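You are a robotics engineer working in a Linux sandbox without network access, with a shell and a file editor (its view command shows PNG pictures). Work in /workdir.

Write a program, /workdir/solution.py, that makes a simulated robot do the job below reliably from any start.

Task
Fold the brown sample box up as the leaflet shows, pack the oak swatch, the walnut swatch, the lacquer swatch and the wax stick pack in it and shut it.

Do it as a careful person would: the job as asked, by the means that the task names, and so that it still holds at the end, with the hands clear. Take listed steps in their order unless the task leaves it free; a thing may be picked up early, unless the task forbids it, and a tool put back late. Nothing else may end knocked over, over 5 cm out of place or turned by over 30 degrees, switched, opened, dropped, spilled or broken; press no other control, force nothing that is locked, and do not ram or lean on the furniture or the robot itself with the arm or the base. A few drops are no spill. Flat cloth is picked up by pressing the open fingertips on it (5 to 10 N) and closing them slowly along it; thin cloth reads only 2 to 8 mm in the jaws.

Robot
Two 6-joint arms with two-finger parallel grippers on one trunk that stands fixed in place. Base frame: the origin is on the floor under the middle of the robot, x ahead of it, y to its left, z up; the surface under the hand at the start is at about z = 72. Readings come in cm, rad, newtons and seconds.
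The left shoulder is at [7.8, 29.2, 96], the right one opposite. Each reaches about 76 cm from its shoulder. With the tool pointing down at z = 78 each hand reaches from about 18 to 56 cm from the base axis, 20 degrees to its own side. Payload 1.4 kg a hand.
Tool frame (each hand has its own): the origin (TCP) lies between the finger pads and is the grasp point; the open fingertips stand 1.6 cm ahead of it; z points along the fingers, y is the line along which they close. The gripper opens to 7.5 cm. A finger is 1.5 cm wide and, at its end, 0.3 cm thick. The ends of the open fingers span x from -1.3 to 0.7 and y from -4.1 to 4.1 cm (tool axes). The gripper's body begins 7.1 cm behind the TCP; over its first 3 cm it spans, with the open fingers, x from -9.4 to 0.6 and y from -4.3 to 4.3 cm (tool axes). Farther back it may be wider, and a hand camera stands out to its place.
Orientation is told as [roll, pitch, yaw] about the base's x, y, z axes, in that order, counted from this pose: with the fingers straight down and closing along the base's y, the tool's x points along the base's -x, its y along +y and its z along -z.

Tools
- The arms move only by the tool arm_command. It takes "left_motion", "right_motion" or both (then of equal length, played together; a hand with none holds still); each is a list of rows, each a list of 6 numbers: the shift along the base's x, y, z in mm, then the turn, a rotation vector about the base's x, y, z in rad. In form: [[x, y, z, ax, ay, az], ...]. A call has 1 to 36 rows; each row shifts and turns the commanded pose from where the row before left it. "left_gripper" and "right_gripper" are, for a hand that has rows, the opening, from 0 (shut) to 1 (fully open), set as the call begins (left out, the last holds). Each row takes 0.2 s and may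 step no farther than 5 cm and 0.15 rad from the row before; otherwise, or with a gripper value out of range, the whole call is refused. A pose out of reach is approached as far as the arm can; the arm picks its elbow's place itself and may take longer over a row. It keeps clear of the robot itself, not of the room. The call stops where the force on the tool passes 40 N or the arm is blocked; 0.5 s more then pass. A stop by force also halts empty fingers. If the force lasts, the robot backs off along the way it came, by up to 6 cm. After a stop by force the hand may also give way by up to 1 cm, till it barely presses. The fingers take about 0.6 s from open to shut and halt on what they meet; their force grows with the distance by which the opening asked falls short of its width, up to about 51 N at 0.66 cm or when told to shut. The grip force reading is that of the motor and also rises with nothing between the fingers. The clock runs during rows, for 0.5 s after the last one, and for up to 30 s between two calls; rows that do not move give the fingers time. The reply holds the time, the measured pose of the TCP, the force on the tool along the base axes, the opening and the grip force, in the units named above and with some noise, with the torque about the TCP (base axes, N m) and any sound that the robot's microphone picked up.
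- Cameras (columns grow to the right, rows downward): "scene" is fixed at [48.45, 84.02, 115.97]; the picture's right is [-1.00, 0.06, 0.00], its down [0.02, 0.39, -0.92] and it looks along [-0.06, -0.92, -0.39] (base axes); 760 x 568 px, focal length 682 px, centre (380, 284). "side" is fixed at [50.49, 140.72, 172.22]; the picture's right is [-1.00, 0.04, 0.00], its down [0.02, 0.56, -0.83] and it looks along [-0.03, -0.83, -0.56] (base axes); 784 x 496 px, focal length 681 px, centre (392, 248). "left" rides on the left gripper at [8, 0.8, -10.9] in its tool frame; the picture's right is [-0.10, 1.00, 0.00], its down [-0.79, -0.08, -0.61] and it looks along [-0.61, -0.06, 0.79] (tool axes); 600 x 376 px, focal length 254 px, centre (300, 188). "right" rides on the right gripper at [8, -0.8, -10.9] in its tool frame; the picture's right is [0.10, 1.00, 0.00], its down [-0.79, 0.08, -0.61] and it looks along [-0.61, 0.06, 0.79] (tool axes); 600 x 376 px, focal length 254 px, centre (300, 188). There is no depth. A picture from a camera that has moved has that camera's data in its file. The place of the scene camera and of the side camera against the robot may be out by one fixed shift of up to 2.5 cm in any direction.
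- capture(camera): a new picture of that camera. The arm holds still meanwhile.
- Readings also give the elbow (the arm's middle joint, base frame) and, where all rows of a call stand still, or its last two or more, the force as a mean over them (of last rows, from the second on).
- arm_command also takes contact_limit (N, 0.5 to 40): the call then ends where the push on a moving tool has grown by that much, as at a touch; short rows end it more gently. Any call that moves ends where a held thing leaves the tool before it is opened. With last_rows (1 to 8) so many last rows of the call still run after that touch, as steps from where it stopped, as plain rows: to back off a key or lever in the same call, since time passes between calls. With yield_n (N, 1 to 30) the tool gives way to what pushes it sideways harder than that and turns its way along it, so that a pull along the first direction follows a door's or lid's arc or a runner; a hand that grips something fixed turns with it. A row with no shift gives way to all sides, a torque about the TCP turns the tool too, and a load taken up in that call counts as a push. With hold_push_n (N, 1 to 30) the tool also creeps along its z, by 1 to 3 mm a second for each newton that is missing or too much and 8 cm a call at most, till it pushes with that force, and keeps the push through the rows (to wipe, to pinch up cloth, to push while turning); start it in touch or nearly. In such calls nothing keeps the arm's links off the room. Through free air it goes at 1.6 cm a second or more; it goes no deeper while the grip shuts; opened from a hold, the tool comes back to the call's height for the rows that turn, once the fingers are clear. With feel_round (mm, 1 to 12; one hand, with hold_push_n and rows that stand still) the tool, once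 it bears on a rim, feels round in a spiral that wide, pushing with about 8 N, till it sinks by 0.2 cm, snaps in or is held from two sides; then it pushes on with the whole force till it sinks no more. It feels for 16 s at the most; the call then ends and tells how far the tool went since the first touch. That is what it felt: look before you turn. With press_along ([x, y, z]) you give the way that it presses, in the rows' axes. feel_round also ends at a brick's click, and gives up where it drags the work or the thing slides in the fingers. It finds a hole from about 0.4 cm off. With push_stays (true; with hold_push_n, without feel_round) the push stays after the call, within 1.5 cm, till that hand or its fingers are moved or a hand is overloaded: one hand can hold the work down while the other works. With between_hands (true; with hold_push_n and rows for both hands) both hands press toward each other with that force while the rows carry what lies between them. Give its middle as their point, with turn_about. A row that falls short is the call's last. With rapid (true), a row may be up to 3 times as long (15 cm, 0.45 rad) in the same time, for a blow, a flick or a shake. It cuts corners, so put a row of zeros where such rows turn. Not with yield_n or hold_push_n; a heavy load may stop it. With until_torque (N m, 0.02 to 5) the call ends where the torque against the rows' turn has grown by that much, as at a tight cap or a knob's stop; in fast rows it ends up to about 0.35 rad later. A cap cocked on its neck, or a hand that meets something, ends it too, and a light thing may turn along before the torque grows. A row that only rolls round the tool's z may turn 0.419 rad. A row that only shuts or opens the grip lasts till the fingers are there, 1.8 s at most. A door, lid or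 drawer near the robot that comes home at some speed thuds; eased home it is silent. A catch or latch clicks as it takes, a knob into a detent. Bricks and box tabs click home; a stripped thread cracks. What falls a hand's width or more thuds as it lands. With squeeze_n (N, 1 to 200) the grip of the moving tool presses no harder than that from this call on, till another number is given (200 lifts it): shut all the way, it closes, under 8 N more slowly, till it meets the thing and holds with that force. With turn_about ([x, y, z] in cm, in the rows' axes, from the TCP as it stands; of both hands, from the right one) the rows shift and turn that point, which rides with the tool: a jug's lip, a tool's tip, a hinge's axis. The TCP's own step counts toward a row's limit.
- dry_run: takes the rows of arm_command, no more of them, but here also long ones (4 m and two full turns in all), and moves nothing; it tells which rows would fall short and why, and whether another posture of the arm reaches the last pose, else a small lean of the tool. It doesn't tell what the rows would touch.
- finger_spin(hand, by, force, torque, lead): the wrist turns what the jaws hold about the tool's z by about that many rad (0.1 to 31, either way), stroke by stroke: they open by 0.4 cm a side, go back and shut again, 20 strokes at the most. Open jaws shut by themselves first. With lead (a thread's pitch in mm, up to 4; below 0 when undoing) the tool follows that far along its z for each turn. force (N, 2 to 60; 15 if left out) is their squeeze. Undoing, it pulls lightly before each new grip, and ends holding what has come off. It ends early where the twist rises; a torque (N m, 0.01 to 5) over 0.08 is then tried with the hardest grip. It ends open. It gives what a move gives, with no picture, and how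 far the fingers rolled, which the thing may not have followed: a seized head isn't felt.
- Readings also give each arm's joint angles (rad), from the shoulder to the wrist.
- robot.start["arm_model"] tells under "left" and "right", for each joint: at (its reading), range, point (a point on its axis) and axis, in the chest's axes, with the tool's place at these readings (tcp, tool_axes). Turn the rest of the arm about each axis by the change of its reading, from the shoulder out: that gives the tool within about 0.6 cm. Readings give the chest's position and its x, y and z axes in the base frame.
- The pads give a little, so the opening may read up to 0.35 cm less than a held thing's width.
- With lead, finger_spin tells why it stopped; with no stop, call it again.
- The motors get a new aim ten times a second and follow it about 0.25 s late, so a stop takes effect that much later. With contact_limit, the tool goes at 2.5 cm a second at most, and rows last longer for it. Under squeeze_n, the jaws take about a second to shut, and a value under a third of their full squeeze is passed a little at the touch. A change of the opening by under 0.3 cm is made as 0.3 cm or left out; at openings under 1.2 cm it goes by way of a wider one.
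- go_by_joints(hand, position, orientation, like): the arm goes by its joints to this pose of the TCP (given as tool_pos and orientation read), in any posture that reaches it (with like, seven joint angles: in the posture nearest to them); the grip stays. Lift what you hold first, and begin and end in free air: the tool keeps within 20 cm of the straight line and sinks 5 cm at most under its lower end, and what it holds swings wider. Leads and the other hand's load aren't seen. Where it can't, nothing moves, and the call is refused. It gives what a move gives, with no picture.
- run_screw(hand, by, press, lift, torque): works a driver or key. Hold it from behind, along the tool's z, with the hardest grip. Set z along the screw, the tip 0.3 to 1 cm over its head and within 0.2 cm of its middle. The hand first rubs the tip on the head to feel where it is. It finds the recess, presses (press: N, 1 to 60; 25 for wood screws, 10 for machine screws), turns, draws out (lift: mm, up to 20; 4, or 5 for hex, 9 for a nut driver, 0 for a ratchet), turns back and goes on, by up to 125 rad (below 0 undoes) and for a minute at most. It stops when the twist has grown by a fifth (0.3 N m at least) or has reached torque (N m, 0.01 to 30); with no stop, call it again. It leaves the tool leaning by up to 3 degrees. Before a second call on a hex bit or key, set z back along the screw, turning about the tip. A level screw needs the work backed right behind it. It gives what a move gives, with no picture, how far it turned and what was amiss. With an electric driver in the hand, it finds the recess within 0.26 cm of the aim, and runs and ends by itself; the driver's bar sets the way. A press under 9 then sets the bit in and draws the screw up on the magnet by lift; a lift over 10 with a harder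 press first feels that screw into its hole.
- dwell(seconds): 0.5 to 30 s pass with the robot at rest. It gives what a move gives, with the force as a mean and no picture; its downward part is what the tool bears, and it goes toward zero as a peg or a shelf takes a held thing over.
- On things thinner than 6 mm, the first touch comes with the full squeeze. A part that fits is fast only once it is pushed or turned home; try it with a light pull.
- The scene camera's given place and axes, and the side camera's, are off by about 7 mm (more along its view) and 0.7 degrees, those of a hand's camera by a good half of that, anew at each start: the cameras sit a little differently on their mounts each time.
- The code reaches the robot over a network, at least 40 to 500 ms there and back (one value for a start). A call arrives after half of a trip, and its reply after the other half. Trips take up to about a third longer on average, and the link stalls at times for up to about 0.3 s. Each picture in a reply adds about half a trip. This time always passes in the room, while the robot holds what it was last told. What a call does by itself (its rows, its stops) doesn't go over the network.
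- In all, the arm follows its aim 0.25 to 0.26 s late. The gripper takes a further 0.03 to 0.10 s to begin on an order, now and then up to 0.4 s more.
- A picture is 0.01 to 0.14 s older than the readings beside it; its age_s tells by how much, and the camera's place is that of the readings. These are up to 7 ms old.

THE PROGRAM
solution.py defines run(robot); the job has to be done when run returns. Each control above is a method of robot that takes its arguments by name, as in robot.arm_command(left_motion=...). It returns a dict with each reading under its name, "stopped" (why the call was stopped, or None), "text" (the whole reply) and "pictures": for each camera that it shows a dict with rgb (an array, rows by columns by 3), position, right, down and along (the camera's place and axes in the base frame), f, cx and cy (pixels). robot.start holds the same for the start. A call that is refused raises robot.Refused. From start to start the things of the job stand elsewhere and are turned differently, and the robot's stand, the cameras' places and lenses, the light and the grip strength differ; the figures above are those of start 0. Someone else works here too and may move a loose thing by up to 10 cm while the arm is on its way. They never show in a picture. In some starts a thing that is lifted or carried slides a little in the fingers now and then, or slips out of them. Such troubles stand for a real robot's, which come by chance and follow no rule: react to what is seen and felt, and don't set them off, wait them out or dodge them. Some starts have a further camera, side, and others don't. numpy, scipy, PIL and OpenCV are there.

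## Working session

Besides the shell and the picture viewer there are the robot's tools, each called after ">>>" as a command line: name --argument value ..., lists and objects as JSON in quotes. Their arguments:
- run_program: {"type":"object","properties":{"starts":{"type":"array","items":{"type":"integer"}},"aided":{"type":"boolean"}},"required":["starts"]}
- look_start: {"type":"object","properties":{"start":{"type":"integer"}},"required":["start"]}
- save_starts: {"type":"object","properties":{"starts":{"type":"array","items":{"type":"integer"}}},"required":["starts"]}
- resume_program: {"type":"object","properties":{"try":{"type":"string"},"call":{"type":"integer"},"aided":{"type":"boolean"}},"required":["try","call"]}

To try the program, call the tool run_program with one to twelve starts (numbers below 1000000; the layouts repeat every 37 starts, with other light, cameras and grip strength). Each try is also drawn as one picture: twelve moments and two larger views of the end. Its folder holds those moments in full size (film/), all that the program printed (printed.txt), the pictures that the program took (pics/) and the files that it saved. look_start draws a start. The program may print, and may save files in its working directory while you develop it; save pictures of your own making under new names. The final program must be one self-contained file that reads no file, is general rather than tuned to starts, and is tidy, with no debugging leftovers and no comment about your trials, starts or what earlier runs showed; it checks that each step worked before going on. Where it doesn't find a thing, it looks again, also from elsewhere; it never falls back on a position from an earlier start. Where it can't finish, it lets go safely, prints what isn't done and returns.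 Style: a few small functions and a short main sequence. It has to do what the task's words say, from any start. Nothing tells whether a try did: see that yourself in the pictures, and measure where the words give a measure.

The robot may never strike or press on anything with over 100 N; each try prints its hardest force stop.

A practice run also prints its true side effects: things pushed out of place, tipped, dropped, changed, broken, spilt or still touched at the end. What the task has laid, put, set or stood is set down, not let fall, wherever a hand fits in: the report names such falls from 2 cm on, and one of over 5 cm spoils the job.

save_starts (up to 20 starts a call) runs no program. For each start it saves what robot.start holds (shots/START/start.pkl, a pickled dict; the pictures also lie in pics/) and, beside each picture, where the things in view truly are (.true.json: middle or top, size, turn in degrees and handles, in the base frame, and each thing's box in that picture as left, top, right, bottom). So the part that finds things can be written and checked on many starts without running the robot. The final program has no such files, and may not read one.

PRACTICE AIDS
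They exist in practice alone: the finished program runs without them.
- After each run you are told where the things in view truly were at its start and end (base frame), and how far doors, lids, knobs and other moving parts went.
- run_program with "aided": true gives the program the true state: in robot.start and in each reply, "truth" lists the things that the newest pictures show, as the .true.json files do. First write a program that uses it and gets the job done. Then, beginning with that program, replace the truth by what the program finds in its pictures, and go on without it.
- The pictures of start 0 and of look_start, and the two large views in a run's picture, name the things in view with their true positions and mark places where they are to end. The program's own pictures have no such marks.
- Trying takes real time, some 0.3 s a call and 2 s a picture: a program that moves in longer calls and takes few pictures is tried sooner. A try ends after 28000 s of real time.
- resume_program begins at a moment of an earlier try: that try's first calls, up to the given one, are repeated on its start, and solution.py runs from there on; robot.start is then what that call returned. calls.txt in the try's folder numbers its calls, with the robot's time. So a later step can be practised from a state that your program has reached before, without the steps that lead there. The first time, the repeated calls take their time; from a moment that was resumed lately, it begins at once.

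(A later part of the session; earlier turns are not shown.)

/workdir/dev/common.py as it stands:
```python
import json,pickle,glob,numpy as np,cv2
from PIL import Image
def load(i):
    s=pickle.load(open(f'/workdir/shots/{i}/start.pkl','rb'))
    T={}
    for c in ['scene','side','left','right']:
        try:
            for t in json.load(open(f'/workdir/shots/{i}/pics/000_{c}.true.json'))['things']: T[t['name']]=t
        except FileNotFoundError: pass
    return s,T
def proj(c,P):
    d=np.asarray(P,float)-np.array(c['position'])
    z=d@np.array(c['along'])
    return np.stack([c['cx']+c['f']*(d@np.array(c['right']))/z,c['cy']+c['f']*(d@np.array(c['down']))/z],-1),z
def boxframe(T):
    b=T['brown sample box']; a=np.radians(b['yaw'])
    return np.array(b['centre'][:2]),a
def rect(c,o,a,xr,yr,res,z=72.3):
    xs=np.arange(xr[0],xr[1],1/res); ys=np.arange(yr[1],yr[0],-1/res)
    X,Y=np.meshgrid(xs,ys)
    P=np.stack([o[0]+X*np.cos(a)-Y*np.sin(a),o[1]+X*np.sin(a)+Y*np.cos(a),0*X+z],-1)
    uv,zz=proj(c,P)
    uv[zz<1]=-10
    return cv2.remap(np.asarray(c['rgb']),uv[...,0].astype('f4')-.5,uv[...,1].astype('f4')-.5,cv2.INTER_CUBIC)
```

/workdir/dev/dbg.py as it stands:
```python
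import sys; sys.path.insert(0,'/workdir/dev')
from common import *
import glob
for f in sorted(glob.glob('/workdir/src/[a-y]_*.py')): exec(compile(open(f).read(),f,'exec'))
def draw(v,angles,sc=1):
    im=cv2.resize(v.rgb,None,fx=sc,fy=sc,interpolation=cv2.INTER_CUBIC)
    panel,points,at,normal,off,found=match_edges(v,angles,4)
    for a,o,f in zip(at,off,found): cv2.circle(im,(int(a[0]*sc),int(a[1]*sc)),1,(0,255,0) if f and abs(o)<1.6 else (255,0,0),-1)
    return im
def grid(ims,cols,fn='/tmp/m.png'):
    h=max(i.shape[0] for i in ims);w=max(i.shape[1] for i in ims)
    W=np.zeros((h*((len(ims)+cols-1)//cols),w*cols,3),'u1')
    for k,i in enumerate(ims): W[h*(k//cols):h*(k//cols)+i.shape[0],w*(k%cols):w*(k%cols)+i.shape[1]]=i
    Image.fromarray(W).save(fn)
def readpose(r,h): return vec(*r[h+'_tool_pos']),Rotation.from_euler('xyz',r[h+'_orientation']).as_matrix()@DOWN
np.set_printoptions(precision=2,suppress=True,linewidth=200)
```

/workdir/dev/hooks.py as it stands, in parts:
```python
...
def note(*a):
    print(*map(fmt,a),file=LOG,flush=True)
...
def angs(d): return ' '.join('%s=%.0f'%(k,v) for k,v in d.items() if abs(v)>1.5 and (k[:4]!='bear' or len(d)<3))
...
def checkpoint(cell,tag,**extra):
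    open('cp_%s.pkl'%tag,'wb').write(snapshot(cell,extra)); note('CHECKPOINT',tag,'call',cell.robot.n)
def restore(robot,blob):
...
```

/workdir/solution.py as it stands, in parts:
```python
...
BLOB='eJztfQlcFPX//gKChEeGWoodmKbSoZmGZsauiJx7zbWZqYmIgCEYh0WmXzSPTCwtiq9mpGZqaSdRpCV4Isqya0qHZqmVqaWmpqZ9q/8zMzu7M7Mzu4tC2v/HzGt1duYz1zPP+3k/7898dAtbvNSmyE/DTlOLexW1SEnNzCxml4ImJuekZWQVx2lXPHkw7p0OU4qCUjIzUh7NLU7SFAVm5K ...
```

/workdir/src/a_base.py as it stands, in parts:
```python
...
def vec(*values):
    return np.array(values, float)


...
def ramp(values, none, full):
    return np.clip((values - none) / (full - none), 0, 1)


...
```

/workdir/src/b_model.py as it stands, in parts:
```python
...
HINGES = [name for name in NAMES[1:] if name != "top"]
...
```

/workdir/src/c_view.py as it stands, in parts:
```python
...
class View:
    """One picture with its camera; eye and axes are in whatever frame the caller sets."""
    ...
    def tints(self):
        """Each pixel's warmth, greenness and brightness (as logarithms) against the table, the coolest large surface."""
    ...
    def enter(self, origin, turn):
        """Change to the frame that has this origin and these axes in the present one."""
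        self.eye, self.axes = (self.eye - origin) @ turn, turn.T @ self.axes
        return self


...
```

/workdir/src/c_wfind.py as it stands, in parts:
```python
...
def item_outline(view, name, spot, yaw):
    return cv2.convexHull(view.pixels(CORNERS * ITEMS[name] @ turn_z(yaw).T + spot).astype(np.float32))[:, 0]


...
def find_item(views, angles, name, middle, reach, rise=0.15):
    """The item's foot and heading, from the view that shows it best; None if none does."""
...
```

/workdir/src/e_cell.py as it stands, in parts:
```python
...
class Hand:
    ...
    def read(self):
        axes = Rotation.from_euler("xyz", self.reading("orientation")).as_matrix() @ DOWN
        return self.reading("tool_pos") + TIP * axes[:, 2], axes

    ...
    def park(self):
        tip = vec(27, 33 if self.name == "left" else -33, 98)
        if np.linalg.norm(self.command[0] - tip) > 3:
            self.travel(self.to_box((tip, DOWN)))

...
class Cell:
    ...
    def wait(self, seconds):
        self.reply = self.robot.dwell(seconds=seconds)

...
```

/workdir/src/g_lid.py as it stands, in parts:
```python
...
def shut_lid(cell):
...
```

```bash
cd /workdir && cat src/c_view.py src/c_wfind.py
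```

```text
# ---- Pictures ----

class View:
    """One picture with its camera; eye and axes are in whatever frame the caller sets."""

    def __init__(self, picture, hand=None):
        self.rgb, self.hand = np.asarray(picture["rgb"]), hand
        self.eye = vec(*picture["position"])
        u, _, v = np.linalg.svd(np.array([picture["right"], picture["down"], picture["along"]]).T)
        self.axes = u @ v
        self.f, self.centre = picture["f"], vec(picture["cx"], picture["cy"])
        colour = self.rgb.astype(np.float32)
        self.brown = cv2.GaussianBlur(colour[..., 0] - colour[..., 2], (0, 0), 0.6)
        red = cv2.GaussianBlur(np.log(colour[..., 0] + 15), (0, 0), 0.6)
        self.flutes = cv2.GaussianBlur(cv2.morphologyEx(red, cv2.MORPH_BLACKHAT, np.ones((7, 7))), (0, 0), 1.0)
        self.level = max(float(np.percentile(self.brown, 97)), 25.0)
        bright = colour.max(2)
        dark = (bright < 0.42 * np.percentile(bright, 90)) & (self.brown < 0.22 * self.level)
        thick = cv2.morphologyEx(dark.astype(np.uint8), cv2.MORPH_OPEN, np.ones((9, 9)))
        self.masked = cv2.dilate(thick, np.ones((9, 9)))

    @cached_property
    def tints(self):
        """Each pixel's warmth, greenness and brightness (as logarithms) against the table, the coolest large surface."""
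        red, green, blue = np.log(cv2.GaussianBlur(self.rgb.astype(np.float32), (0, 0), 0.8) + 8).transpose(2, 0, 1)
        tints = np.array([red - blue, green - (red + blue) / 2, (red + green + blue) / 3])
        lit = tints[2] > np.percentile(tints[2], 90) - 0.8
        counts = gaussian_filter1d(np.histogram(tints[0][lit], 200, (-1, 1))[0].astype(float), 1.5)
        first = np.argmax(counts > 0.2 * counts.max())
        table = lit & (np.abs(tints[0] + 1 - (first + np.argmax(counts[first:first + 8]) + 0.5) / 100) < 0.03)
        return tints - np.median(tints[:, table], 1)[:, None, None]

    @cached_property
    def shares(self):
        """How well each pixel fits the colour of the table, of the card and of each item."""
        warmth, green, shade = self.tints
        lit = ramp(shade, -1.25, -0.95)
        return {"table": ramp(np.abs(warmth), 0.08, 0.045) * lit, "card": ramp(warmth, 0.28, 0.42) * lit,
                "oak swatch": ramp(warmth, 0.15, 0.35) * ramp(shade, -0.55, -0.3),
                "walnut swatch": ramp(warmth, 0.08, 0.2) * ramp(shade, -0.3, -0.55) * ramp(shade, -1.7, -1.35),
                "lacquer swatch": ramp(warmth, -0.1, -0.25),
                "wax stick pack": np.maximum(ramp(warmth, 0.02, 0.06) * ramp(warmth, 0.3, 0.2), ramp(green, 0.04, 0.1)) * ramp(shade, -0.9, -0.6)}

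    def flat(self, image, points):
        """The image's values at these points; 0 where they are out of view."""
        return sample(image, self.pixels(points), 1) * ((points - self.eye) @ self.axes[:, 2] > 2)

    def pixels(self, points):
        local = (points - self.eye) @ self.axes
        return local[..., :2] / np.maximum(local[..., 2:], 0.5) * self.f + self.centre

    def rays(self, pixels):
        flat = (np.asarray(pixels, float) - self.centre) / self.f
        return np.concatenate([flat, np.ones_like(flat[..., :1])], -1) @ self.axes.T

    def on_plane(self, pixels, z):
        rays = self.rays(pixels)
        return self.eye + rays * ((z - self.eye[2]) / rays[..., 2])[..., None]

    def shift(self, step, about):
        turn = rot(step[3:])
        self.eye, self.axes = about + turn @ (self.eye - about) + step[:3], turn @ self.axes

    def enter(self, origin, turn):
        """Change to the frame that has this origin and these axes in the present one."""
        self.eye, self.axes = (self.eye - origin) @ turn, turn.T @ self.axes
        return self


def sample(image, pixels, order=1, outside=0.0):
    return map_coordinates(image, [pixels[..., 1] - 0.5, pixels[..., 0] - 0.5], order=order, cval=outside)


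def edge_profiles(view, angles, radius):
    """How strongly brown ends at each offset across each edge that the model predicts."""
    panel, points, along, across, fluted = visible_edges(angles, view.eye)
    at = view.pixels(points)
    tangent = unit(view.pixels(points + 0.05 * along) - at)
    normal = np.c_[tangent[:, 1], -tangent[:, 0]]
    normal *= np.sign(((view.pixels(points + 0.05 * across) - at) * normal).sum(1))[:, None]
    keep = (sample(view.masked, at, 0, 1) == 0) & ((points - view.eye) @ view.axes[:, 2] > 2)
    panel, points, at, normal, tangent, fluted = (each[keep] for each in (panel, points, at, normal, tangent, fluted))
    offsets = np.arange(-radius - 1, radius + 1.01, 0.5)
    line = at[:, None] + offsets[None, :, None] * normal[:, None]
    values = sum(sample(view.brown, line + k * tangent[:, None]) for k in (-1.5, 0, 1.5)) / 3
    drop = (values[:, :-4] - values[:, 4:]) / view.level
    drop[fluted] = 0.8 * np.max([sample(view.flutes, line[fluted, 2:-2] + k * tangent[fluted, None]) for k in (-4, -2, 0, 2, 4)], 0) - 0.08
    drop *= sample(view.masked, line[:, 2:-2], 0, 1) == 0
    return panel, points, at, normal, offsets[2:-2], np.clip(drop, 0, None)


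def match_edges(view, angles, radius):
    panel, points, at, normal, offsets, drop = edge_profiles(view, angles, radius)
    score = np.minimum(drop, 0.3 + 0.3 * drop) * (1 - 0.5 * (offsets / (radius + 0.5)) ** 2)
    best = score.argmax(1)
    near = np.abs(offsets[None] - offsets[best][:, None]) <= 1.0
    weights = near * drop ** 2 + 1e-9 * near
    return panel, points, at, normal, (weights * offsets).sum(1) / weights.sum(1), drop[np.arange(len(best)), best] > 0.1


def fit_view(view, angles, about, spread, free, radii, unsure=()):
    """Move the view (about a point) and the free hinges until the model's edges lie on the picture's.

    spread: how far the view may be off (three in cm, three in degrees); free: the same for hinges.
    The panels that hang on the unsure hinges are left out.
    """
    prior = 1 / np.r_[spread[:3], np.radians(spread[3:]), np.radians(list(free.values()))] ** 2
    total = np.zeros(len(prior))
    for radius in radii:
        panel, points, at, normal, offset, found = match_edges(view, angles, radius)
        for name in unsure:
            found &= ~CARRIED[name][panel]
        if found.sum() < 8:
            break
        frames = panel_frames(angles)
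        motions = [np.broadcast_to(-axis, points.shape) for axis in np.eye(3)]
        motions += [-np.cross(axis, points - about - total[:3]) for axis in np.eye(3)]
        for name in free:
            turn, shift = frames[name]
            _, point, out, _ = PANELS[name]
            motions.append(np.cross(turn @ vec(out[1], -out[0], 0), points - turn @ point - shift) * CARRIED[name][panel, None])
        jacobian = np.stack([((view.pixels(points + 1e-4 * m) - at) * normal).sum(1) * 1e4 for m in motions], 1)
        step, noise = np.zeros(len(prior)), max(radius / 4, 0.8)
        for scale in (3, 2, 1.5, 1, 1, 1):
            weight = found / (1 + ((offset - jacobian @ step) / (scale * noise)) ** 2) / (2 * noise) ** 2
            step = np.linalg.solve(jacobian.T @ (jacobian * weight[:, None]) + np.diag(prior),
                                   jacobian.T @ (weight * offset) - prior * total)
        view.shift(step[:6], about + total[:3])
        for name, change in zip(free, step[6:]):
            angles[name] += np.degrees(change)
        total += step
    panel, _, _, _, offset, found = match_edges(view, angles, 4)
    good = found & (np.abs(offset) < 1.6)
    return {name: (int(good[panel == i].sum()), int((panel == i).sum())) for i, name in enumerate(NAMES)}


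def scan_hinge(views, angles, name, spread):
    """Set a hinge to the angle, near the expected one, that the pictures bear out best."""
    def support(angle):
        total = -((angle - angles[name]) / spread) ** 2
        for view in views:
            panel, _, _, _, _, drop = edge_profiles(view, {**angles, name: angle}, 3 if len(views) == 1 else 1.5)
            total += (np.minimum(drop[CARRIED[name][panel]].max(1, initial=0), 0.3) / 0.3 - 0.4).sum()
        return total

    angles[name] = max(np.linspace(max(angles[name] - 2 * spread, -5), angles[name] + 2 * spread, 25 + int(spread / 2)), key=support)


def finger_tips(pictures):
    """Pixels of the two open fingertips, from pictures with different backgrounds."""
    bright = np.max([np.asarray(p["rgb"]).max(2) for p in pictures], 0).astype(np.float32)
    tips = []
    for column, lean in ((230, -1), (370, 1)):
        patch = cv2.resize(bright[130:220, column - 45:column + 45], None, fx=4, fy=4, interpolation=cv2.INTER_LINEAR)
        seed = (330, 180 + lean * 60)
        finger = np.median(patch[seed[0] - 10:seed[0] + 10, seed[1] - 10:seed[1] + 10])
        dark = (patch < 0.55 * finger + 0.45 * np.percentile(patch[:200], 50)).astype(np.uint8)
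        _, labels = cv2.connectedComponents(cv2.morphologyEx(dark, cv2.MORPH_OPEN, cv2.getStructuringElement(cv2.MORPH_ELLIPSE, (15, 15))))
        rows, columns = np.nonzero(labels == labels[seed])
        top = rows.min()
        tips.append((column - 45 + (columns[rows < top + 10].mean() + 0.5) / 4, 130 + top / 4))
    return np.array(tips)


def camera_mount(pictures, tool):
    """The hand camera's place and axes in the tool frame, set so that it sees the fingertips where they are."""
    view = View(pictures[0])
    view.eye, view.axes = (view.eye - tool[0]) @ tool[1], tool[1].T @ view.axes
    rays = unit(view.rays(finger_tips(pictures)))
    across = [np.eye(3) - np.outer(ray, ray) for ray in rays]
    tips = [vec(0.5, -3.97, TIP), vec(0.5, 3.97, TIP)]
    eye = np.linalg.solve(sum(across), sum(a @ tip for a, tip in zip(across, tips)))
    return (eye if np.linalg.norm(eye - view.eye) < 1.8 else view.eye), view.axes


# ---- Finding things on the table; the views' frame has its z = 0 on the table ----

ITEMS = {"oak swatch": (4.5, 5.5, 1.9), "walnut swatch": (4.5, 5.5, 1.9), "lacquer swatch": (4.5, 5.5, 1.9),
         "wax stick pack": (4.0, 5.6, 1.8)}
CORNERS = np.array(list(product((-0.5, 0.5), (-0.5, 0.5), (0, 1))))


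def plane(middle, reach, step, z=0.0):
    """A square grid of points round a place."""
    ticks = np.arange(-int(reach / step), int(reach / step) + 1) * step
    return np.stack(np.meshgrid(ticks + middle[0], ticks + middle[1], [z], indexing="ij"), -1)[:, :, 0]


def disc(radius):
    return (np.linalg.norm(plane((0, 0), radius, 1), axis=2) <= radius).astype(np.uint8)


def card_stencil(points, eye):
    """What the card covers of the table, on a 1 cm grid, as seen from the eye."""
    shadow = eye + (points - eye) * (eye[2] / np.maximum(eye[2] - points[:, 2], 5))[:, None]
    cells = np.clip(np.round(shadow[:, :2]).astype(int) + 40, 0, 80)
    stencil = np.zeros((81, 81), np.uint8)
    stencil[cells[:, 0], cells[:, 1]] = 1
    return cv2.morphologyEx(stencil, cv2.MORPH_CLOSE, np.ones((2, 2)), anchor=(0, 0))


def search_box(views, angles, reach, yaws):
    """The places and headings, the best first, at which the card covers what is brown and leaves the table free."""
    grid, points, found = plane((0, 0), reach + 40, 1), card_points(angles), []
    evidence = [view.flat(view.shares["card"] - view.shares["table"], grid).astype(np.float32) for view in views]
    for yaw in yaws:
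        score = 0
        for view, seen in zip(views, evidence):
            stencil = card_stencil(points @ turn_z(yaw).T, view.eye)
            score = score + cv2.matchTemplate(seen, (2.0 * stencil - cv2.dilate(stencil, disc(3))).astype(np.float32), cv2.TM_CCORR)
        found.append((score.max(), vec(*np.unravel_index(score.argmax(), score.shape), reach) - reach, yaw))
    return [way[1:] for way in sorted(found, key=lambda way: -way[0])]


def fitted_share(counts):
    good, total = np.sum(list(counts.values()), 0)
    return good / (total + 10)


def register(view, angles, reach, swing, unsure=()):
    """Search round the view's frame for the box, and move the view into the box's true frame."""
    spot, yaw = search_box([view], angles, reach, np.arange(-swing, swing + 1, 4))[0]
    view.enter(spot, turn_z(yaw))
    return fit_view(view, angles, np.zeros(3), vec(2, 2, 1.5, 3, 3, 4), {}, (16, 10, 6, 4, 3), unsure)


def item_signs(view, name, grid):
    """How clearly, at each point of a 0.5 cm grid, a patch of the item's colour stands free on the table."""
    def mean(image, kernel):
        return cv2.filter2D(view.flat(image, grid).astype(np.float32), -1, kernel / kernel.sum())

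    signs = mean(view.shares[name], disc(4)) * mean(view.shares["table"], disc(11) - np.pad(disc(8), 3))
    return signs * (0.3 + 0.7 * ramp(mean(ramp(view.tints[1], 0.05, 0.12), disc(7)), 0, 0.04)) if "wax" in name else signs


def item_outline(view, name, spot, yaw):
    return cv2.convexHull(view.pixels(CORNERS * ITEMS[name] @ turn_z(yaw).T + spot).astype(np.float32))[:, 0]


def fit_item(view, name, spot, hidden, rise=0.6):
    """The item's foot and heading that best fill its patch in the picture, and how well they do."""
    box = view.pixels(CORNERS * vec(11, 11, 2) + spot)
    (left, top), (right, bottom) = np.clip([box.min(0), box.max(0) + 2], 0, view.rgb.shape[1::-1]).astype(int)
    if min(right - left, bottom - top) < 8:
        return spot, 0, 0
    window = np.s_[top:bottom, left:right]
    warmth, green, shade = (tint[window] for tint in view.tints)
    warmth = warmth - np.median(np.r_[0, warmth[np.abs(warmth) < 0.05]])
    if "wax" in name:
        own = np.maximum(ramp(warmth, 0.01, 0.07) * ramp(warmth, 0.4, 0.3), ramp(green, 0.04, 0.1))
    else:
        own = np.maximum(ramp(warmth * (-1 if "lacquer" in name else 1), 0.05, 0.33), ramp(shade, -0.5, -0.9) * ("walnut" in name))
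    scale = view.f / np.linalg.norm(spot - view.eye)
    own = cv2.morphologyEx((own * ~hidden[window]).astype(np.float32), cv2.MORPH_CLOSE, disc(int(0.5 * scale)))
    gain = (2 * own - 1) * ~hidden[window]
    rows, columns = np.mgrid[window] + 0.5

    def cover(pose):
        outline = item_outline(view, name, pose[:3], 20 * pose[3])
        along = unit(np.roll(outline, -1, 0) - outline)
        depth = np.min([(rows - y) * dx - (columns - x) * dy for (x, y), (dx, dy) in zip(outline, along)], 0)
        return ramp(depth, -1, 1)

    def cost(pose):
        return -(cover(pose) * gain).sum() / scale ** 2 + 0.5 * (pose[2] / rise) ** 2

    starts = sorted((vec(*spot, yaw / 20) for yaw in range(0, 180, 15)), key=cost)
    other = min((start for start in starts if abs(wrap(20 * (start[3] - starts[0][3]), 180)) > 50), key=cost)
    best = min((minimize(cost, start, method="Nelder-Mead", options=dict(initial_simplex=start + np.r_[np.zeros((1, 4)), 0.5 * np.eye(4)], xatol=0.02, fatol=0.02))
                for start in (starts[0], other)), key=lambda result: result.fun)
    return best.x[:3], 20 * best.x[3], (cover(best.x) * gain).sum() / cv2.contourArea(item_outline(view, name, best.x[:3], 20 * best.x[3]))


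def robot_parts(view):
    """The pixels of the black parts that reach into the picture from below."""
    _, labels = cv2.connectedComponents((view.tints[2] < -1.05).astype(np.uint8))
    return cv2.dilate(np.isin(labels, labels[-1][labels[-1] > 0]).astype(np.uint8), disc(3))


def hidden_parts(view, angles):
    """The pixels in which the card or the robot's black parts stand."""
    card = np.zeros(view.rgb.shape[:2], np.uint8)
    for name, (turn, shift) in panel_frames(angles).items():
        outline = np.c_[PANELS[name][3], np.full(len(PANELS[name][3]), CARD)] @ turn.T + shift
        if ((outline - view.eye) @ view.axes[:, 2]).min() > 1:
            cv2.fillPoly(card, [view.pixels(outline).astype(np.int32)], 1)
    return cv2.dilate(card, disc(3)) | robot_parts(view) > 0


def find_item(views, angles, name, middle, reach, rise=0.15):
    """The item's foot and heading, from the view that shows it best; None if none does."""
    grid = plane(middle, reach, 0.5, 1.5)
    signs = np.array([item_signs(view, name, grid) for view in views])
    total = sum(cv2.dilate(sign, disc(2)) + 0.3 * sign for sign in signs) - 0.004 * np.linalg.norm(grid - middle, axis=2)
    best, found = np.unravel_index(total.argmax(), total.shape), []
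    for view, sign in zip(views, signs):
        sign = sign * (np.linalg.norm(grid - grid[best], axis=2) < 2)
        if sign.max() > 0.3:
            spot, yaw, fill = fit_item(view, name, grid[np.unravel_index(sign.argmax(), sign.shape)] * vec(1, 1, 0), hidden_parts(view, angles), rise)
            if fill > 0.25:
                found.append((sign.max() * fill * (view.f / np.linalg.norm(spot - view.eye)) ** 0.3, spot, yaw))
    return max(found, key=lambda way: way[0])[1:] if found else None


def find_box(views, angles, reach, yaws, unsure=()):
    """The box's place and heading in the views' frame, and those views that show it, moved into the box's frame."""
    ways, found = search_box(views, angles, reach, yaws), []
    for spot, yaw in [ways[0]] + [way for way in ways if abs(wrap(way[1] - ways[0][1])) > 90][:1]:
        moved = [copy(view).enter(spot, turn_z(yaw)) for view in views]
        shares = np.array([fitted_share(register(view, angles, 5, 8, unsure)) for view in moved])
        found.append((shares.sum(), [(old, new) for old, new, share in zip(views, moved, shares) if share > max(0.4, shares.max() - 0.35)], yaw))
    _, pairs, yaw = max(found, key=lambda way: way[0])
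    if not pairs:
        raise Failed("the box was not found")
    yaw += np.median([wrap(bearing(old.axes @ new.axes[0]) - yaw) for old, new in pairs])
    return np.median([old.eye - turn_z(yaw) @ new.eye for old, new in pairs], 0) * vec(1, 1, 0), yaw, [new for _, new in pairs]


class Table:
    """A map, in the base frame, of where the table top is free and where something stands on it."""
    GRID = plane((45, 0), 75, 1)

    def __init__(self):
        self.free = self.clear = self.heights = self.fixed = np.zeros(self.GRID.shape[:2])

    def measure(self, views, origin, turn, covered):
        """Make the map from views in the box's frame; the table counts as free under the covered points."""
        grid = (self.GRID - origin * vec(1, 1, 0)) @ turn
        votes = 0
        for view in views:
            shown = view.flat(1.0 - robot_parts(view), grid) > 0.9
            votes = votes + shown * (ramp(view.flat(view.shares["table"], grid), 0.3, 0.7) - 0.4)
        seen = cv2.morphologyEx((votes > 0.05).astype(np.uint8), cv2.MORPH_OPEN, disc(1))
        cells = self.cells(covered @ turn.T + origin)
        seen = cv2.morphologyEx(seen | cv2.dilate(self.marked(cells), disc(1)), cv2.MORPH_CLOSE, disc(2))
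        labels = cv2.connectedComponents(seen)[1]
        seen = labels == labels[self.cells(origin)]
        taken = ~seen & (np.cumsum(seen, 0) > 12)
        self.free = distance_transform_edt(seen)
        self.clear = distance_transform_edt(~taken) - distance_transform_edt(taken)
        self.fixed = np.clip(6 * (1.5 - self.clear), 0, 28)

    def lay_out(self, spots):
        """Enter the items that lie at these spots."""
        self.heights = np.max([self.fixed] + [2.8 * (np.linalg.norm((self.GRID - spot)[..., :2], axis=2) < 4.2) for spot in spots], 0)

    @contextmanager
    def ignoring_items(self):
        heights, self.heights = self.heights, self.fixed
        try:
            yield
        finally:
            self.heights = heights

    def meets(self, points):
        """Which of these points lie in something that stands on the table."""
        heights = self.heights[self.cells(points)]
        return (heights > 0) & (points[..., 2] < TABLE + heights)

    def cells(self, points):
        cells = np.clip(np.round(points[..., :2] - self.GRID[0, 0, :2]).astype(int), 0, len(self.GRID) - 1)
        return cells[..., 0], cells[..., 1]

    def marked(self, cells):
        marks = np.zeros(self.GRID.shape[:2], np.uint8)
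        marks[cells] = 1
        return marks


def fit_close(view, angles, tip, slid, unsure):
    """Fit a hand camera's view, and the unsure hinges, to the box. Returns the share of the edges that was found."""
    spread = vec(0.5 + slid, 0.5 + slid, 0.5, 2, 2, 3 + 2 * slid)
    vague = [name for name in unsure if unsure[name] > 5]
    fit_view(view, angles, tip, spread, {}, (24, 16, 10, 6), vague)
    for name in vague:
        scan_hinge([view], angles, name, unsure[name])
    return fitted_share(fit_view(view, angles, tip, spread / 2, dict.fromkeys(unsure, 6), (8, 6, 4, 3)))
```

```bash
cd /workdir && cat > dev/x13.py <<'E'
def job(robot):
    cell=restore(robot,BLOB); L,R=cell.left,cell.right
    note(cell.origin,cell.yaw,angs(cell.angles))
    shut_lid(cell)
    checkpoint(cell,'shut')
    cell.wait(10); L.park(); R.park(); cell.robot.capture(camera='scene')
E
dev/cp 057 980; dev/go x13.py 17 cp.pkl; ls runs/057_start17/pics | tail -20
```

```text
/workdir/runs/057_start17
Traceback (most recent call last):
  File "<string>", line 74, in run
  File "<string>", line 3, in job
  File "/workdir/dev/fake.py", line 45, in <lambda>
    note=lambda *a: None if a[0]=='  trim' else _n(*a)
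                            ^^^^^^^^^^^^^^
ValueError: The truth value of an array with more than one element is ambiguous. Use a.any() or a.all()

END front=90 top=79 fearR=90 sideR=91 inner=179 fearL=90 sideL=89 back=32 wingR=93 tuck=104 wingL=93

0.0s
1055_left.json
1055_left.png
1060_left.json
1060_left.png
1061_right.json
1061_right.png
1065_left.json
1065_left.png
1066_right.json
1066_right.png
1067_scene.json
1067_scene.png
1070_left.json
1070_left.png
1073_left.json
1073_left.png
1082_left.json
1082_left.png
1084_left.json
1084_left.png
```

```bash
cd /workdir && sed -i "s/note=lambda \*a: None if a\[0\]=='  trim' else _n(\*a)/note=lambda *a: None if isinstance(a[0],str) and a[0]=='  trim' else _n(*a)/" dev/fake.py && dev/go x13.py 17 cp.pkl; cat runs/057_start17/log.txt | grep -v trim | cut -c1-170 | head -60
```

```text
[41.66,-12.74,72.0] -172.48 front=90 top=80 inner=179 back=32 lid=-2 tuck=104 sideR=91 fearR=90 wingR=93 sideL=89 fearL=90 wingL=93
--- arrange lid (40, -13) -180
--- steer sideR right 11 3 0 -1
--- shut right 3 15 90 -90 sideR -3.5 -47 -1
CHECKPOINT shut call 1023
Traceback (most recent call last):
  File "<string>", line 74, in run
  File "<string>", line 6, in job
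  File "<string>", line 21, in __getattr__
AttributeError: 'Fake' object has no attribute 'capture'

END front=90 top=79 fearR=90 sideR=91 inner=179 fearL=90 sideL=89 back=32 wingR=93 tuck=104 wingL=93

4.0s
--- drag lacquer swatch left [10.53,-3.18,0.0] 52 90
  sight 955 lacquer swatch [1.3,1.0,-0.7] 1.34
  sight 958 lacquer swatch [-0.1,0.0,-0.8] 1.8
  route 960 l tip [-31.5,-27.0,1.0] w 0.0 g 34 F [1,0,0]  boxerr [-0.1,-0.1] -0.4
  route 961 l tip [-31.4,-27.2,0.7] w 0.0 g 35 F [2,-1,7]  boxerr [-0.1,-0.1] -0.4
  route 962 l tip [-27.5,-27.9,0.5] w 0.0 g 34 F [3,1,8]  boxerr [-0.1,-0.1] -0.4
  route 963 l tip [-23.2,-29.3,-1.0] w 0.0 g 34 F [-5,2,2]  boxerr [-0.1,-0.1] -0.4
  route 964 l tip [-19.7,-30.4,-1.0] w 0.0 g 34 F [-3,2,3]  boxerr [-0.1,-0.1] -0.4
  sight 967 lacquer swatch [-9.2,2.8,-0.7] 0.84
--- carry lacquer swatch left 90 42 1 [3.2,-2.6,0.3] -180
  sight 969 lacquer swatch None None
!!! FAILED 969 pack lacquer swatch the lacquer swatch is not where it was
located 980 5 [41.66,-12.74] -172.48 boxerr [0.7,-0.3] -0.5 front=90 top=80 inner=179 back=32 lid=-2 tuck=104 sideR=91 fearR=90 wingR=93 sideL=89 fearL=90 wingL=93
items lac [68.6,20.1]
--- drag lacquer swatch left [10.55,-3.12,0.0] 52 90
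  sight 983 lacquer swatch [1.7,1.4,-0.7] -0.04
  sight 986 lacquer swatch [-0.0,0.1,-0.8] 1.7
  route 988 l tip [-30.5,-27.3,1.2] w 0.0 g 37 F [0,0,0]  boxerr [0.7,-0.3] -0.5
  route 989 l tip [-30.2,-27.4,0.7] w 0.0 g 37 F [2,-1,6]  boxerr [0.7,-0.3] -0.5
  route 990 l tip [-27.0,-28.2,0.7] w 0.0 g 36 F [-1,0,6]  boxerr [0.7,-0.3] -0.5
  route 991 l tip [-22.2,-29.6,-1.0] w 0.0 g 37 F [-3,0,3]  boxerr [0.7,-0.3] -0.5
  route 992 l tip [-18.4,-30.7,-1.1] w 0.0 g 37 F [-2,1,2]  boxerr [0.7,-0.3] -0.5
  sight 995 lacquer swatch [-8.8,2.8,-0.6] 1.41
--- carry lacquer swatch left 270 36 1 [3.2,-2.6,0.3] -360
  sight 997 lacquer swatch None None
!!! FAILED 997 pack lacquer swatch the lacquer swatch is not where it was
y", line 1835, in run
    try: job(robot)
         ~~~^^^^^^^
  File "solution.py", line 1846, in job
    persist(cell,pack,'lacquer swatch',tries=2); note('PACKED',truth_item(cell,'lacquer swatch'))
    ~~~~~~~^^^^^^^^^^^^^^^^^^^^^^^^^^^^^^^^^^^^
  File "solution.py", line 1050, in persist
    return step(cell, *args)
  File "solution.py", line 1751, in pack
    return carry(cell, name, way, True)
  File "solution.py", line 1679, in carry
    pick_up(hand, name, grip)
    ~~~~~~~^^^^^^^^^^^^^^^^^^
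  File "solution.py", line 1638, in pick_up
    place = close_in(hand, name, partial(gripping, grip=grip), 7.5)
  File "solution.py", line 1630, in close_in
    spot, yaw = sight_item(hand, name, 14)
                ~~~~~~~~~~^^^^^^^^^^^^^^^^
  File "solution.py", line 1615, in sight_item
    raise Lost(f"the {name} is not where it was")
<run_path>.Lost: the lacquer swatch is not where it was

END wingR=93 tuck=104 wingL=93 back=32 sideR=91 front=90 top=79 inner=179 sideL=89 fearR=90 fearL=90
```

>>> resume_program --try "057_start17" --call 980 --aided true

```text
start 17: the program ran to its end; ended at 2087 s after 62 calls; force stops 0; side effects: none; picture: runs/058_start17/film.png
truly, at the start (base frame, cm): brown sample box middle [38.3, -12.4, 72.1], turned -134.0 degrees; oak swatch middle [55.4, 20.8, 72.9], turned 96.0 degrees; brown sample box inside top [38.4, -12.6, 72.3], turned -134.0 degrees; walnut swatch middle [44.4, 15.7, 72.9], turned 167.0 degrees; lacquer swatch middle [75.2, 20.5, 72.9], turned 99.0 degrees; wax stick pack middle [66.4, 8.3, 72.9], turned 107.0 degrees; brown sample box front wall middle [31.1, -5.4, 72.1], turned to -0.0 degrees (shut 90.0, open 0.0); brown sample box wall top middle [29.2, -3.6, 72.1], turned to -0.0 degrees (shut 90.0, open 0.0); brown sample box right front ear middle [23.3, -13.2, 72.1], turned to -0.0 degrees (shut 90.0, open 0.0); brown sample box right side middle [30.6, -20.3, 72.1], turned to 0.0 degrees (shut 90.0, open 0.0); brown sample box inner wall middle [27.3, -1.7, 72.1], turned to 0.0 degrees (shut 90.0, open 0.0); brown sample box left front ear middle [38.6, 2.6, 72.1], turned to -0.0 degrees (shut 90.0, open 0.0); brown sample box left side middle [46.0, -4.5, 72.1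], turned to 0.0 degrees (shut 90.0, open 0.0); brown sample box back wall middle [45.5, -19.4, 72.1], turned to -0.0 degrees (shut 90.0, open 0.0); brown sample box right back ear middle [37.8, -27.3, 72.1], turned to 0.0 degrees (shut 90.0, open 0.0); brown sample box left back ear middle [53.1, -11.5, 72.1], turned to 0.0 degrees (shut 90.0, open 0.0)
truly, at the end (base frame, cm): 
truly, parts that move: brown sample box front wall turns from 90 (shut) to 0 (open) degrees: -0 at the start, -0 to 89.5 on the way, 89.5 at the end; brown sample box wall top turns from 90 (shut) to 0 (open) degrees: -0 at the start, -0 to 79.4 on the way, 79.4 at the end; brown sample box right front ear turns from 90 (shut) to 0 (open) degrees: -0 at the start, -0 to -0 on the way, -0 at the end; brown sample box right side turns from 90 (shut) to 0 (open) degrees: 0 at the start, 0 to 91.3 on the way, 91.3 at the end; brown sample box inner wall turns from 90 (shut) to 0 (open) degrees: 0 at the start, 0 to 0 on the way, 0 at the end; brown sample box left front ear turns from 90 (shut) to 0 (open) degrees: -0 at the start, -0 to -0 on the way, -0 at the end; brown sample box left side turns from 90 (shut) to 0 (open) degrees: 0 at the start, 0 to 88.8 on the way, 88.8 at the end; brown sample box back wall turns from 90 (shut) to 0 (open) degrees: -0 at the start, -0 to 31.9 on the way, 31.9 at the end
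```

```bash
cd /workdir && ls runs/057_start17/pics | grep png | tr '\n' ' '; cat dev/mont.py
```

```text
1039_left.png 1041_left.png 1044_left.png 1053_left.png 1055_left.png 1060_left.png 1061_right.png 1065_left.png 1066_right.png 1067_scene.png 1070_left.png 1073_left.png 1082_left.png 1084_left.png import sys,glob
from PIL import Image
# mont.py cols scale files[:crop]...
cols=int(sys.argv[1]); sc=float(sys.argv[2]); ims=[]
for a in sys.argv[3:]:
    f,_,c=a.partition(':')
    for ff in sorted(glob.glob(f)):
        im=Image.open(ff).convert('RGB')
        if c: im=im.crop(tuple(map(int,c.split(','))))
        ims.append(im.resize((int(im.width*sc),int(im.height*sc)),Image.LANCZOS))
w=max(i.width for i in ims);h=max(i.height for i in ims)
W=Image.new('RGB',(w*cols,h*((len(ims)+cols-1)//cols)))
for k,i in enumerate(ims): W.paste(i,(w*(k%cols),h*(k//cols)))
W.save('/tmp/m.png'); print(W.size,len(ims))
```

```bash
cd /workdir && dev/log; python3 dev/mont.py 2 1 runs/057_start17/pics/1055_left.png runs/057_start17/pics/1084_left.png runs/057_start17/pics/1053_left.png runs/057_start17/pics/1044_left.png
```

```text
[41.66,-12.74,72.0] -172.48 front=90 top=80 inner=179 back=32 lid=-2 tuck=104 sideR=91 fearR=90 wingR=93 sideL=89 fearL=90 wingL=93
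--- arrange lid (40, -13) -180
--- steer sideR right 11 3 0 -1
look 983 r 0.87 off [0.5,-0.9,-0.4] [2.4,0.9,-2.0] boxerr [0.3,-0.1] -1.0 sideR 93/91
  around 986 r tip [8.3,3.0,3.2] w 3.01 g 0 F [0,0,0]  boxerr [0.3,-0.1] -1.0
  gripped 987 r tip [8.3,3.0,3.2] w 0.23 g 53 F [1,-1,1]  boxerr [0.3,-0.1] -1.0
  steered 988 r tip [6.2,2.5,3.3] w 0.23 g 54 F [-2,0,0]  boxerr [-1.3,-0.3] 6.5
look 991 r 0.88 off [0.4,-0.8,-0.3] [2.1,0.7,-2.0] boxerr [0.9,0.2] 6.0
--- steer sideR right 11 3 0 -1
look 993 r 0.86 off [0.4,-0.7,-0.3] [1.9,1.0,-2.0] boxerr [1.0,0.3] 6.0 sideR 94/91
  around 996 r tip [8.6,3.0,3.1] w 3.01 g 0 F [0,1,1]  boxerr [1.0,0.3] 6.0
  gripped 997 r tip [8.5,2.9,3.1] w 0.24 g 53 F [1,0,3]  boxerr [1.0,0.3] 6.0
  steered 998 r tip [6.2,2.2,3.2] w 0.23 g 53 F [-2,0,1]  boxerr [-0.8,-0.4] 7.0
look 1001 r 0.88 off [0.3,-0.6,-0.3] [1.6,1.0,-2.1] boxerr [1.0,0.4] 6.1
--- steer sideR right 11 3 0 -1
look 1003 r 0.87 off [0.3,-0.6,-0.3] [1.3,1.1,-2.2] boxerr [1.1,0.5] 5.9 sideR 94/91
  around 1007 r tip [8.5,2.9,3.4] w 3.03 g 0 F [0,0,0]  boxerr [1.1,0.5] 5.9
  gripped 1008 r tip [8.5,3.0,3.3] w 0.23 g 53 F [0,0,1]  boxerr [1.1,0.5] 5.9
  steered 1009 r tip [6.4,2.4,3.5] w 0.23 g 53 F [-1,-1,2]  boxerr [-0.8,-0.4] 6.9
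look 1012 r 0.9 off [0.3,-0.6,-0.3] [1.1,0.9,-2.2] boxerr [1.2,0.2] 6.0
--- steer sideR right 11 3 0 -1
look 1014 r 0.89 off [0.3,-0.6,-0.2] [1.1,1.1,-2.3] boxerr [1.3,0.4] 5.9 sideR 94/91
  around 1017 r tip [8.5,3.0,3.0] w 3.01 g 0 F [-1,0,0]  boxerr [1.3,0.4] 5.9
  gripped 1018 r tip [8.4,2.9,3.0] w 0.26 g 53 F [3,1,3]  boxerr [1.3,0.4] 5.9
  steered 1019 r tip [6.2,2.4,3.1] w 0.23 g 53 F [-1,-1,2]  boxerr [-0.8,-0.3] 6.9
look 1022 r 0.85 off [0.2,-0.5,-0.2] [1.0,1.1,-2.4] boxerr [0.9,0.1] 5.8
--- arrange lid (40, -13) -180
--- steer sideR right 11 3 0 -1
look 1024 r 0.87 off [0.2,-0.5,-0.3] [0.7,1.0,-2.5] boxerr [1.0,0.2] 5.5 sideR 94/91
  around 1028 r tip [8.4,3.1,3.2] w 3.03 g 0 F [1,0,1]  boxerr [1.0,0.2] 5.5
  gripped 1029 r tip [8.5,3.1,3.1] w 0.26 g 53 F [1,0,3]  boxerr [1.0,0.2] 5.5
  steered 1030 r tip [6.0,2.4,3.2] w 0.23 g 53 F [-2,-1,2]  boxerr [-0.9,-0.4] 6.7
look 1033 r 0.88 off [0.1,-0.5,-0.3] [0.5,0.9,-2.6] boxerr [1.2,0.2] 5.4
--- steer sideR right 11 3 0 -1
look 1035 r 0.87 off [0.2,-0.5,-0.2] [0.5,1.1,-2.6] boxerr [1.3,0.2] 5.4 sideR 94/91
  around 1037 r tip [8.3,2.9,3.1] w 3.01 g 0 F [0,0,0]  boxerr [1.3,0.2] 5.4
  gripped 1038 r tip [8.4,3.0,3.0] w 0.24 g 53 F [1,0,3]  boxerr [1.3,0.2] 5.4
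  steered 1039 r tip [5.9,2.2,3.3] w 0.21 g 53 F [-1,0,2]  boxerr [-0.8,-0.4] 7.0
look 1042 r 0.08 off [0.2,-0.5,-0.2] [0.5,1.1,-2.6] boxerr [-0.8,-0.4] 7.0
Traceback (most recent call last):
  File "solution.py", line 1835, in run
    try: job(robot)
  File "solution.py", line 1846, in job
    shut_lid(cell)
  File "solution.py", line 1544, in shut_lid
    hand, how, name, grip = arrange(cell, [partial(plan_shut, cell)], "lid")
  File "solution.py", line 1082, in arrange
    steer(cell, spot, yaw)
  File "solution.py", line 1399, in steer
    let_go(hand)
  File "solution.py", line 1260, in let_go
    hand.look(slid, **unsure)
  File "solution.py", line 908, in look
    raise Lost("the box is not where it should be")
<run_path>.Lost: the box is not where it should be

END wingR=93 tuck=104 wingL=93 back=32 sideR=91 front=90 top=79 inner=179 sideL=89 fearR=90 fearL=90
(1200, 752) 4
```

View /workdir/runs/058_start17/film.png

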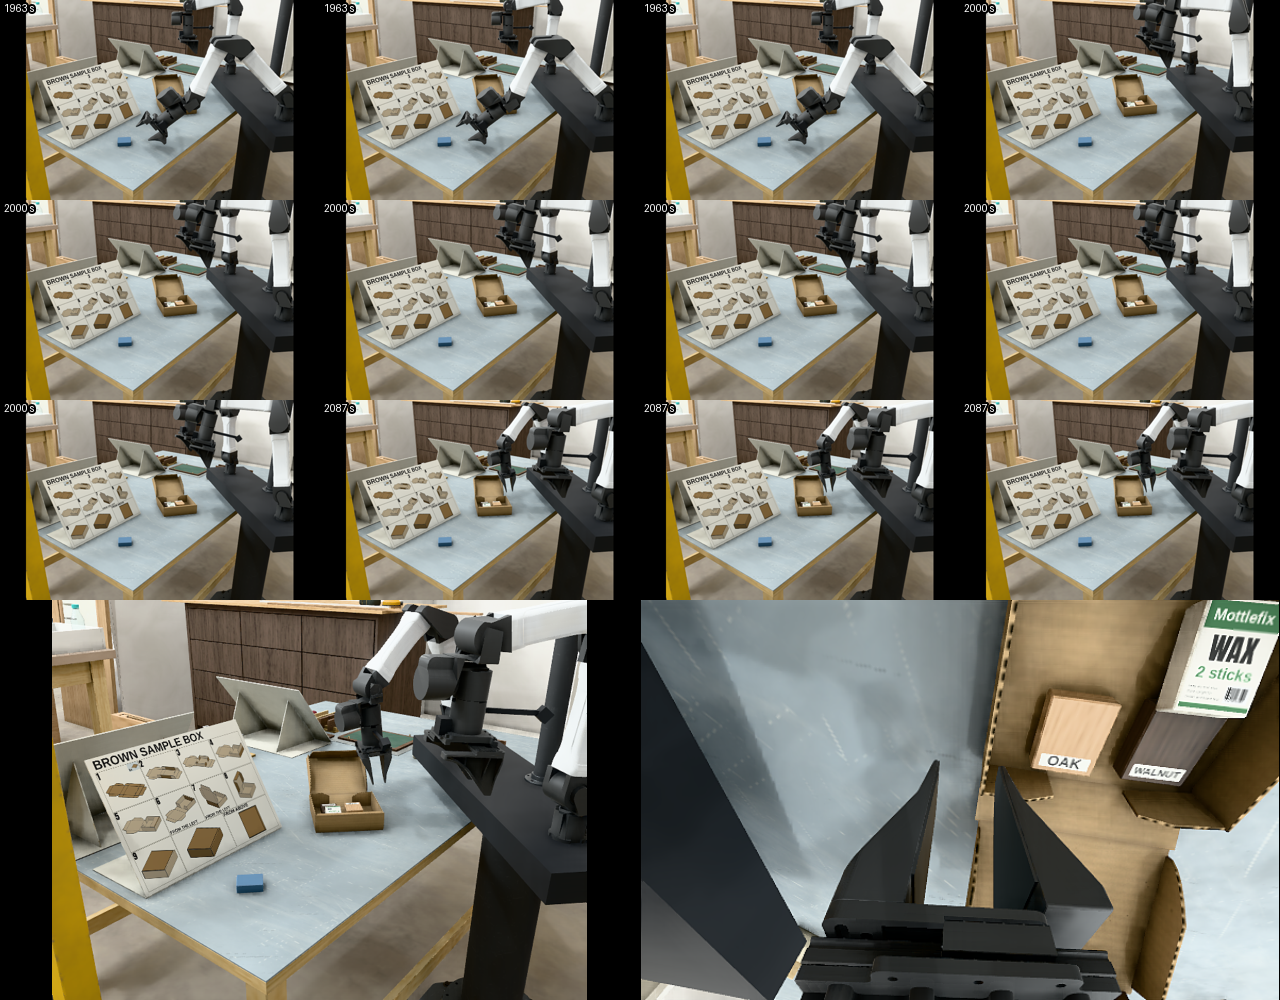

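View /tmp/m.png

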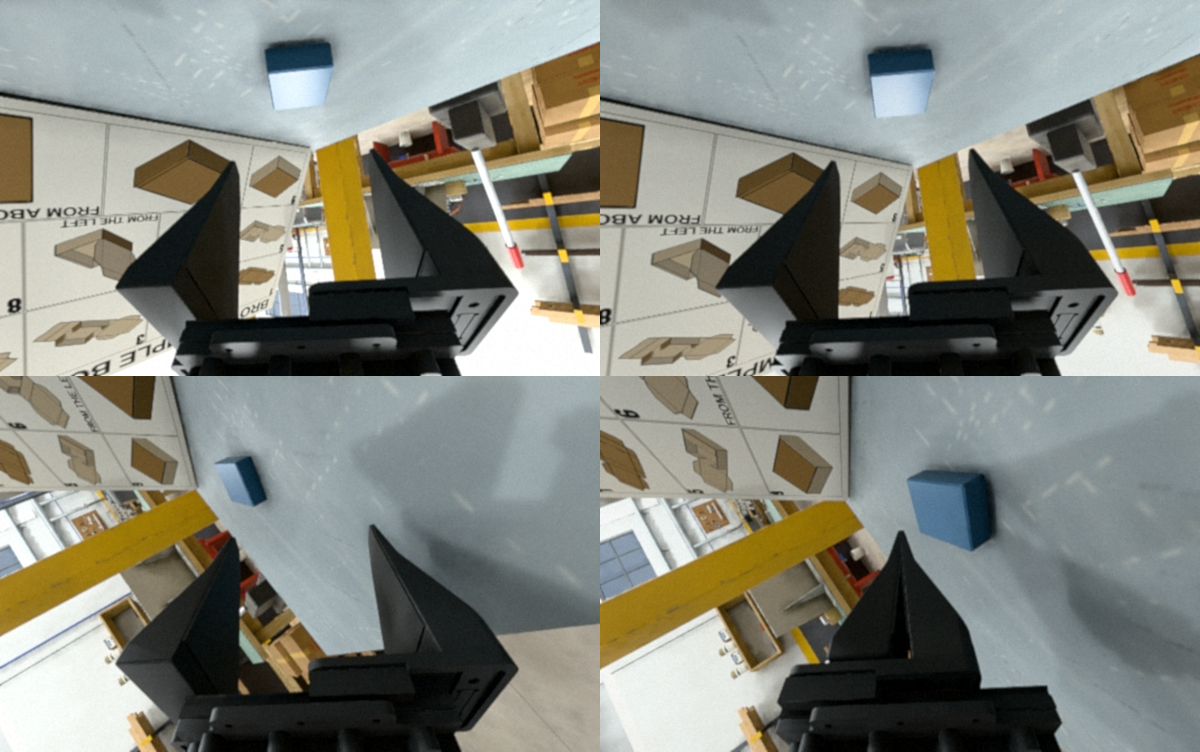

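```bash
cd /workdir && cat dev/dbg.py && cat > /tmp/t1.py <<'E'
exec(open('/workdir/dev/dbg.py').read())
import json
from PIL import Image
for n,pts in (('1055',[(300,80),(300,98),(300,55),(240,80),(360,80),(300,125)]),('1084',[(300,90),(300,108),(300,60),(240,80),(360,80)]),('1044',[(340,130),(380,135),(420,130)])):
    p=json.load(open(f'runs/057_start17/pics/{n}_left.json')); p['rgb']=np.array(Image.open(f'runs/057_start17/pics/{n}_left.png').convert('RGB'))
    v=View(p)
    for x,y in pts: print(n,x,y,v.rgb[y,x],v.tints[:,y,x].round(2))
E
python3 /tmp/t1.py
```

```text
import sys; sys.path.insert(0,'/workdir/dev')
from common import *
import glob
for f in sorted(glob.glob('/workdir/src/[a-y]_*.py')): exec(compile(open(f).read(),f,'exec'))
def draw(v,angles,sc=1):
    im=cv2.resize(v.rgb,None,fx=sc,fy=sc,interpolation=cv2.INTER_CUBIC)
    panel,points,at,normal,off,found=match_edges(v,angles,4)
    for a,o,f in zip(at,off,found): cv2.circle(im,(int(a[0]*sc),int(a[1]*sc)),1,(0,255,0) if f and abs(o)<1.6 else (255,0,0),-1)
    return im
def grid(ims,cols,fn='/tmp/m.png'):
    h=max(i.shape[0] for i in ims);w=max(i.shape[1] for i in ims)
    W=np.zeros((h*((len(ims)+cols-1)//cols),w*cols,3),'u1')
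    for k,i in enumerate(ims): W[h*(k//cols):h*(k//cols)+i.shape[0],w*(k%cols):w*(k%cols)+i.shape[1]]=i
    Image.fromarray(W).save(fn)
def readpose(r,h): return vec(*r[h+'_tool_pos']),Rotation.from_euler('xyz',r[h+'_orientation']).as_matrix()@DOWN
np.set_printoptions(precision=2,suppress=True,linewidth=200)
1055 300 80 [228 245 255] [-0.02 -0.01  0.25]
1055 300 98 [230 248 255] [-0.02 -0.01  0.25]
1055 300 55 [21 52 72] [-0.91  0.18 -1.32]
1055 240 80 [175 190 195] [-0.01 -0.   -0.01]
1055 360 80 [180 196 199] [-0.    0.    0.02]
1055 300 125 [212 226 230] [ 0.01 -0.    0.17]
1084 300 90 [199 221 236] [-0.07 -0.02  0.23]
1084 300 108 [209 227 238] [-0.04 -0.02  0.26]
1084 300 60 [14 45 63] [-1.03  0.24 -1.39]
1084 240 80 [174 185 186] [ 0.02 -0.    0.05]
1084 360 80 [168 179 180] [ 0.02 -0.    0.02]
1044 340 130 [ 82 117 149] [-0.46  0.03 -0.2 ]
1044 380 135 [ 8 32 46] [-1.14  0.28 -1.53]
1044 420 130 [114 126 125] [ 0.01  0.01 -0.12]
```

```bash
cd /workdir && python3 - <<'E'
import re
p='src/c_wfind.py'; s=open(p).read()
s=s.replace('''    warmth = warmth - np.median(np.r_[0, warmth[np.abs(warmth) < 0.05]])
    if "wax" in name:
        own = np.maximum(ramp(warmth, 0.01, 0.07) * ramp(warmth, 0.4, 0.3), ramp(green, 0.04, 0.1))
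    else:
        own = np.maximum(ramp(warmth * (-1 if "lacquer" in name else 1), 0.05, 0.33), ramp(shade, -0.5, -0.9) * ("walnut" in name))
''','''    table = np.abs(warmth) < 0.05
    warmth, glare = warmth - np.median(np.r_[0, warmth[table]]), ramp(shade - np.median(np.r_[0, shade[table]]), 0.04, 0.16)
    if "wax" in name:
        own = np.maximum(ramp(warmth, 0.01, 0.07) * ramp(warmth, 0.4, 0.3), ramp(green, 0.04, 0.1))
    elif "lacquer" in name:
        own = np.maximum(ramp(warmth, -0.05, -0.33), 0.65 * glare * ramp(warmth, 0.04, 0.01))
    else:
        own = np.maximum(ramp(warmth, 0.05, 0.33), ramp(shade, -0.5, -0.9) * ("walnut" in name))
''')
open(p,'w').write(s)
E
cat > /tmp/t1.py <<'E'
exec(open('/workdir/dev/dbg.py').read())
import json
from PIL import Image
ims=[]
for n,c in (('1055',(68.6,19.6)),('1084',(68,19.6)),('1044',(68,19.6)),('1053',(68,19.6))):
    p=json.load(open(f'runs/057_start17/pics/{n}_left.json')); p['rgb']=np.array(Image.open(f'runs/057_start17/pics/{n}_left.png').convert('RGB'))
    v=View(p).enter(vec(0,0,71.3),np.eye(3))
    A=dict.fromkeys(HINGES,0.)
    f=find_item([v],A,'lacquer swatch',vec(*c,0),14,.5); print(f)
    im=v.rgb.copy()
    if f: cv2.polylines(im,[item_outline(v,'lacquer swatch',*f).astype('i4')],True,(255,0,0))
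    ims.append(cv2.resize(im[:200,150:450],None,fx=2,fy=2))
grid(ims,2)
E
python3 /tmp/t1.py; timeout 500 python3 dev/surv2.py 2>&1 | tail -14
```

```text
(array([68.02, 19.95, -0.31]), np.float64(89.60669857478855))
(array([67.45, 20.05, -0.25]), np.float64(90.13615059151621))
(array([68.48, 19.28, -0.57]), np.float64(91.44065230147947))
(array([67.  , 19.63, -0.49]), np.float64(98.21659601216668))
Traceback (most recent call last):
  File "/workdir/dev/surv2.py", line 14, in <module>
    tb=Table(vs,origin,turn,np.concatenate(cov))
TypeError: Table.__init__() takes 1 positional argument but 5 were given
```

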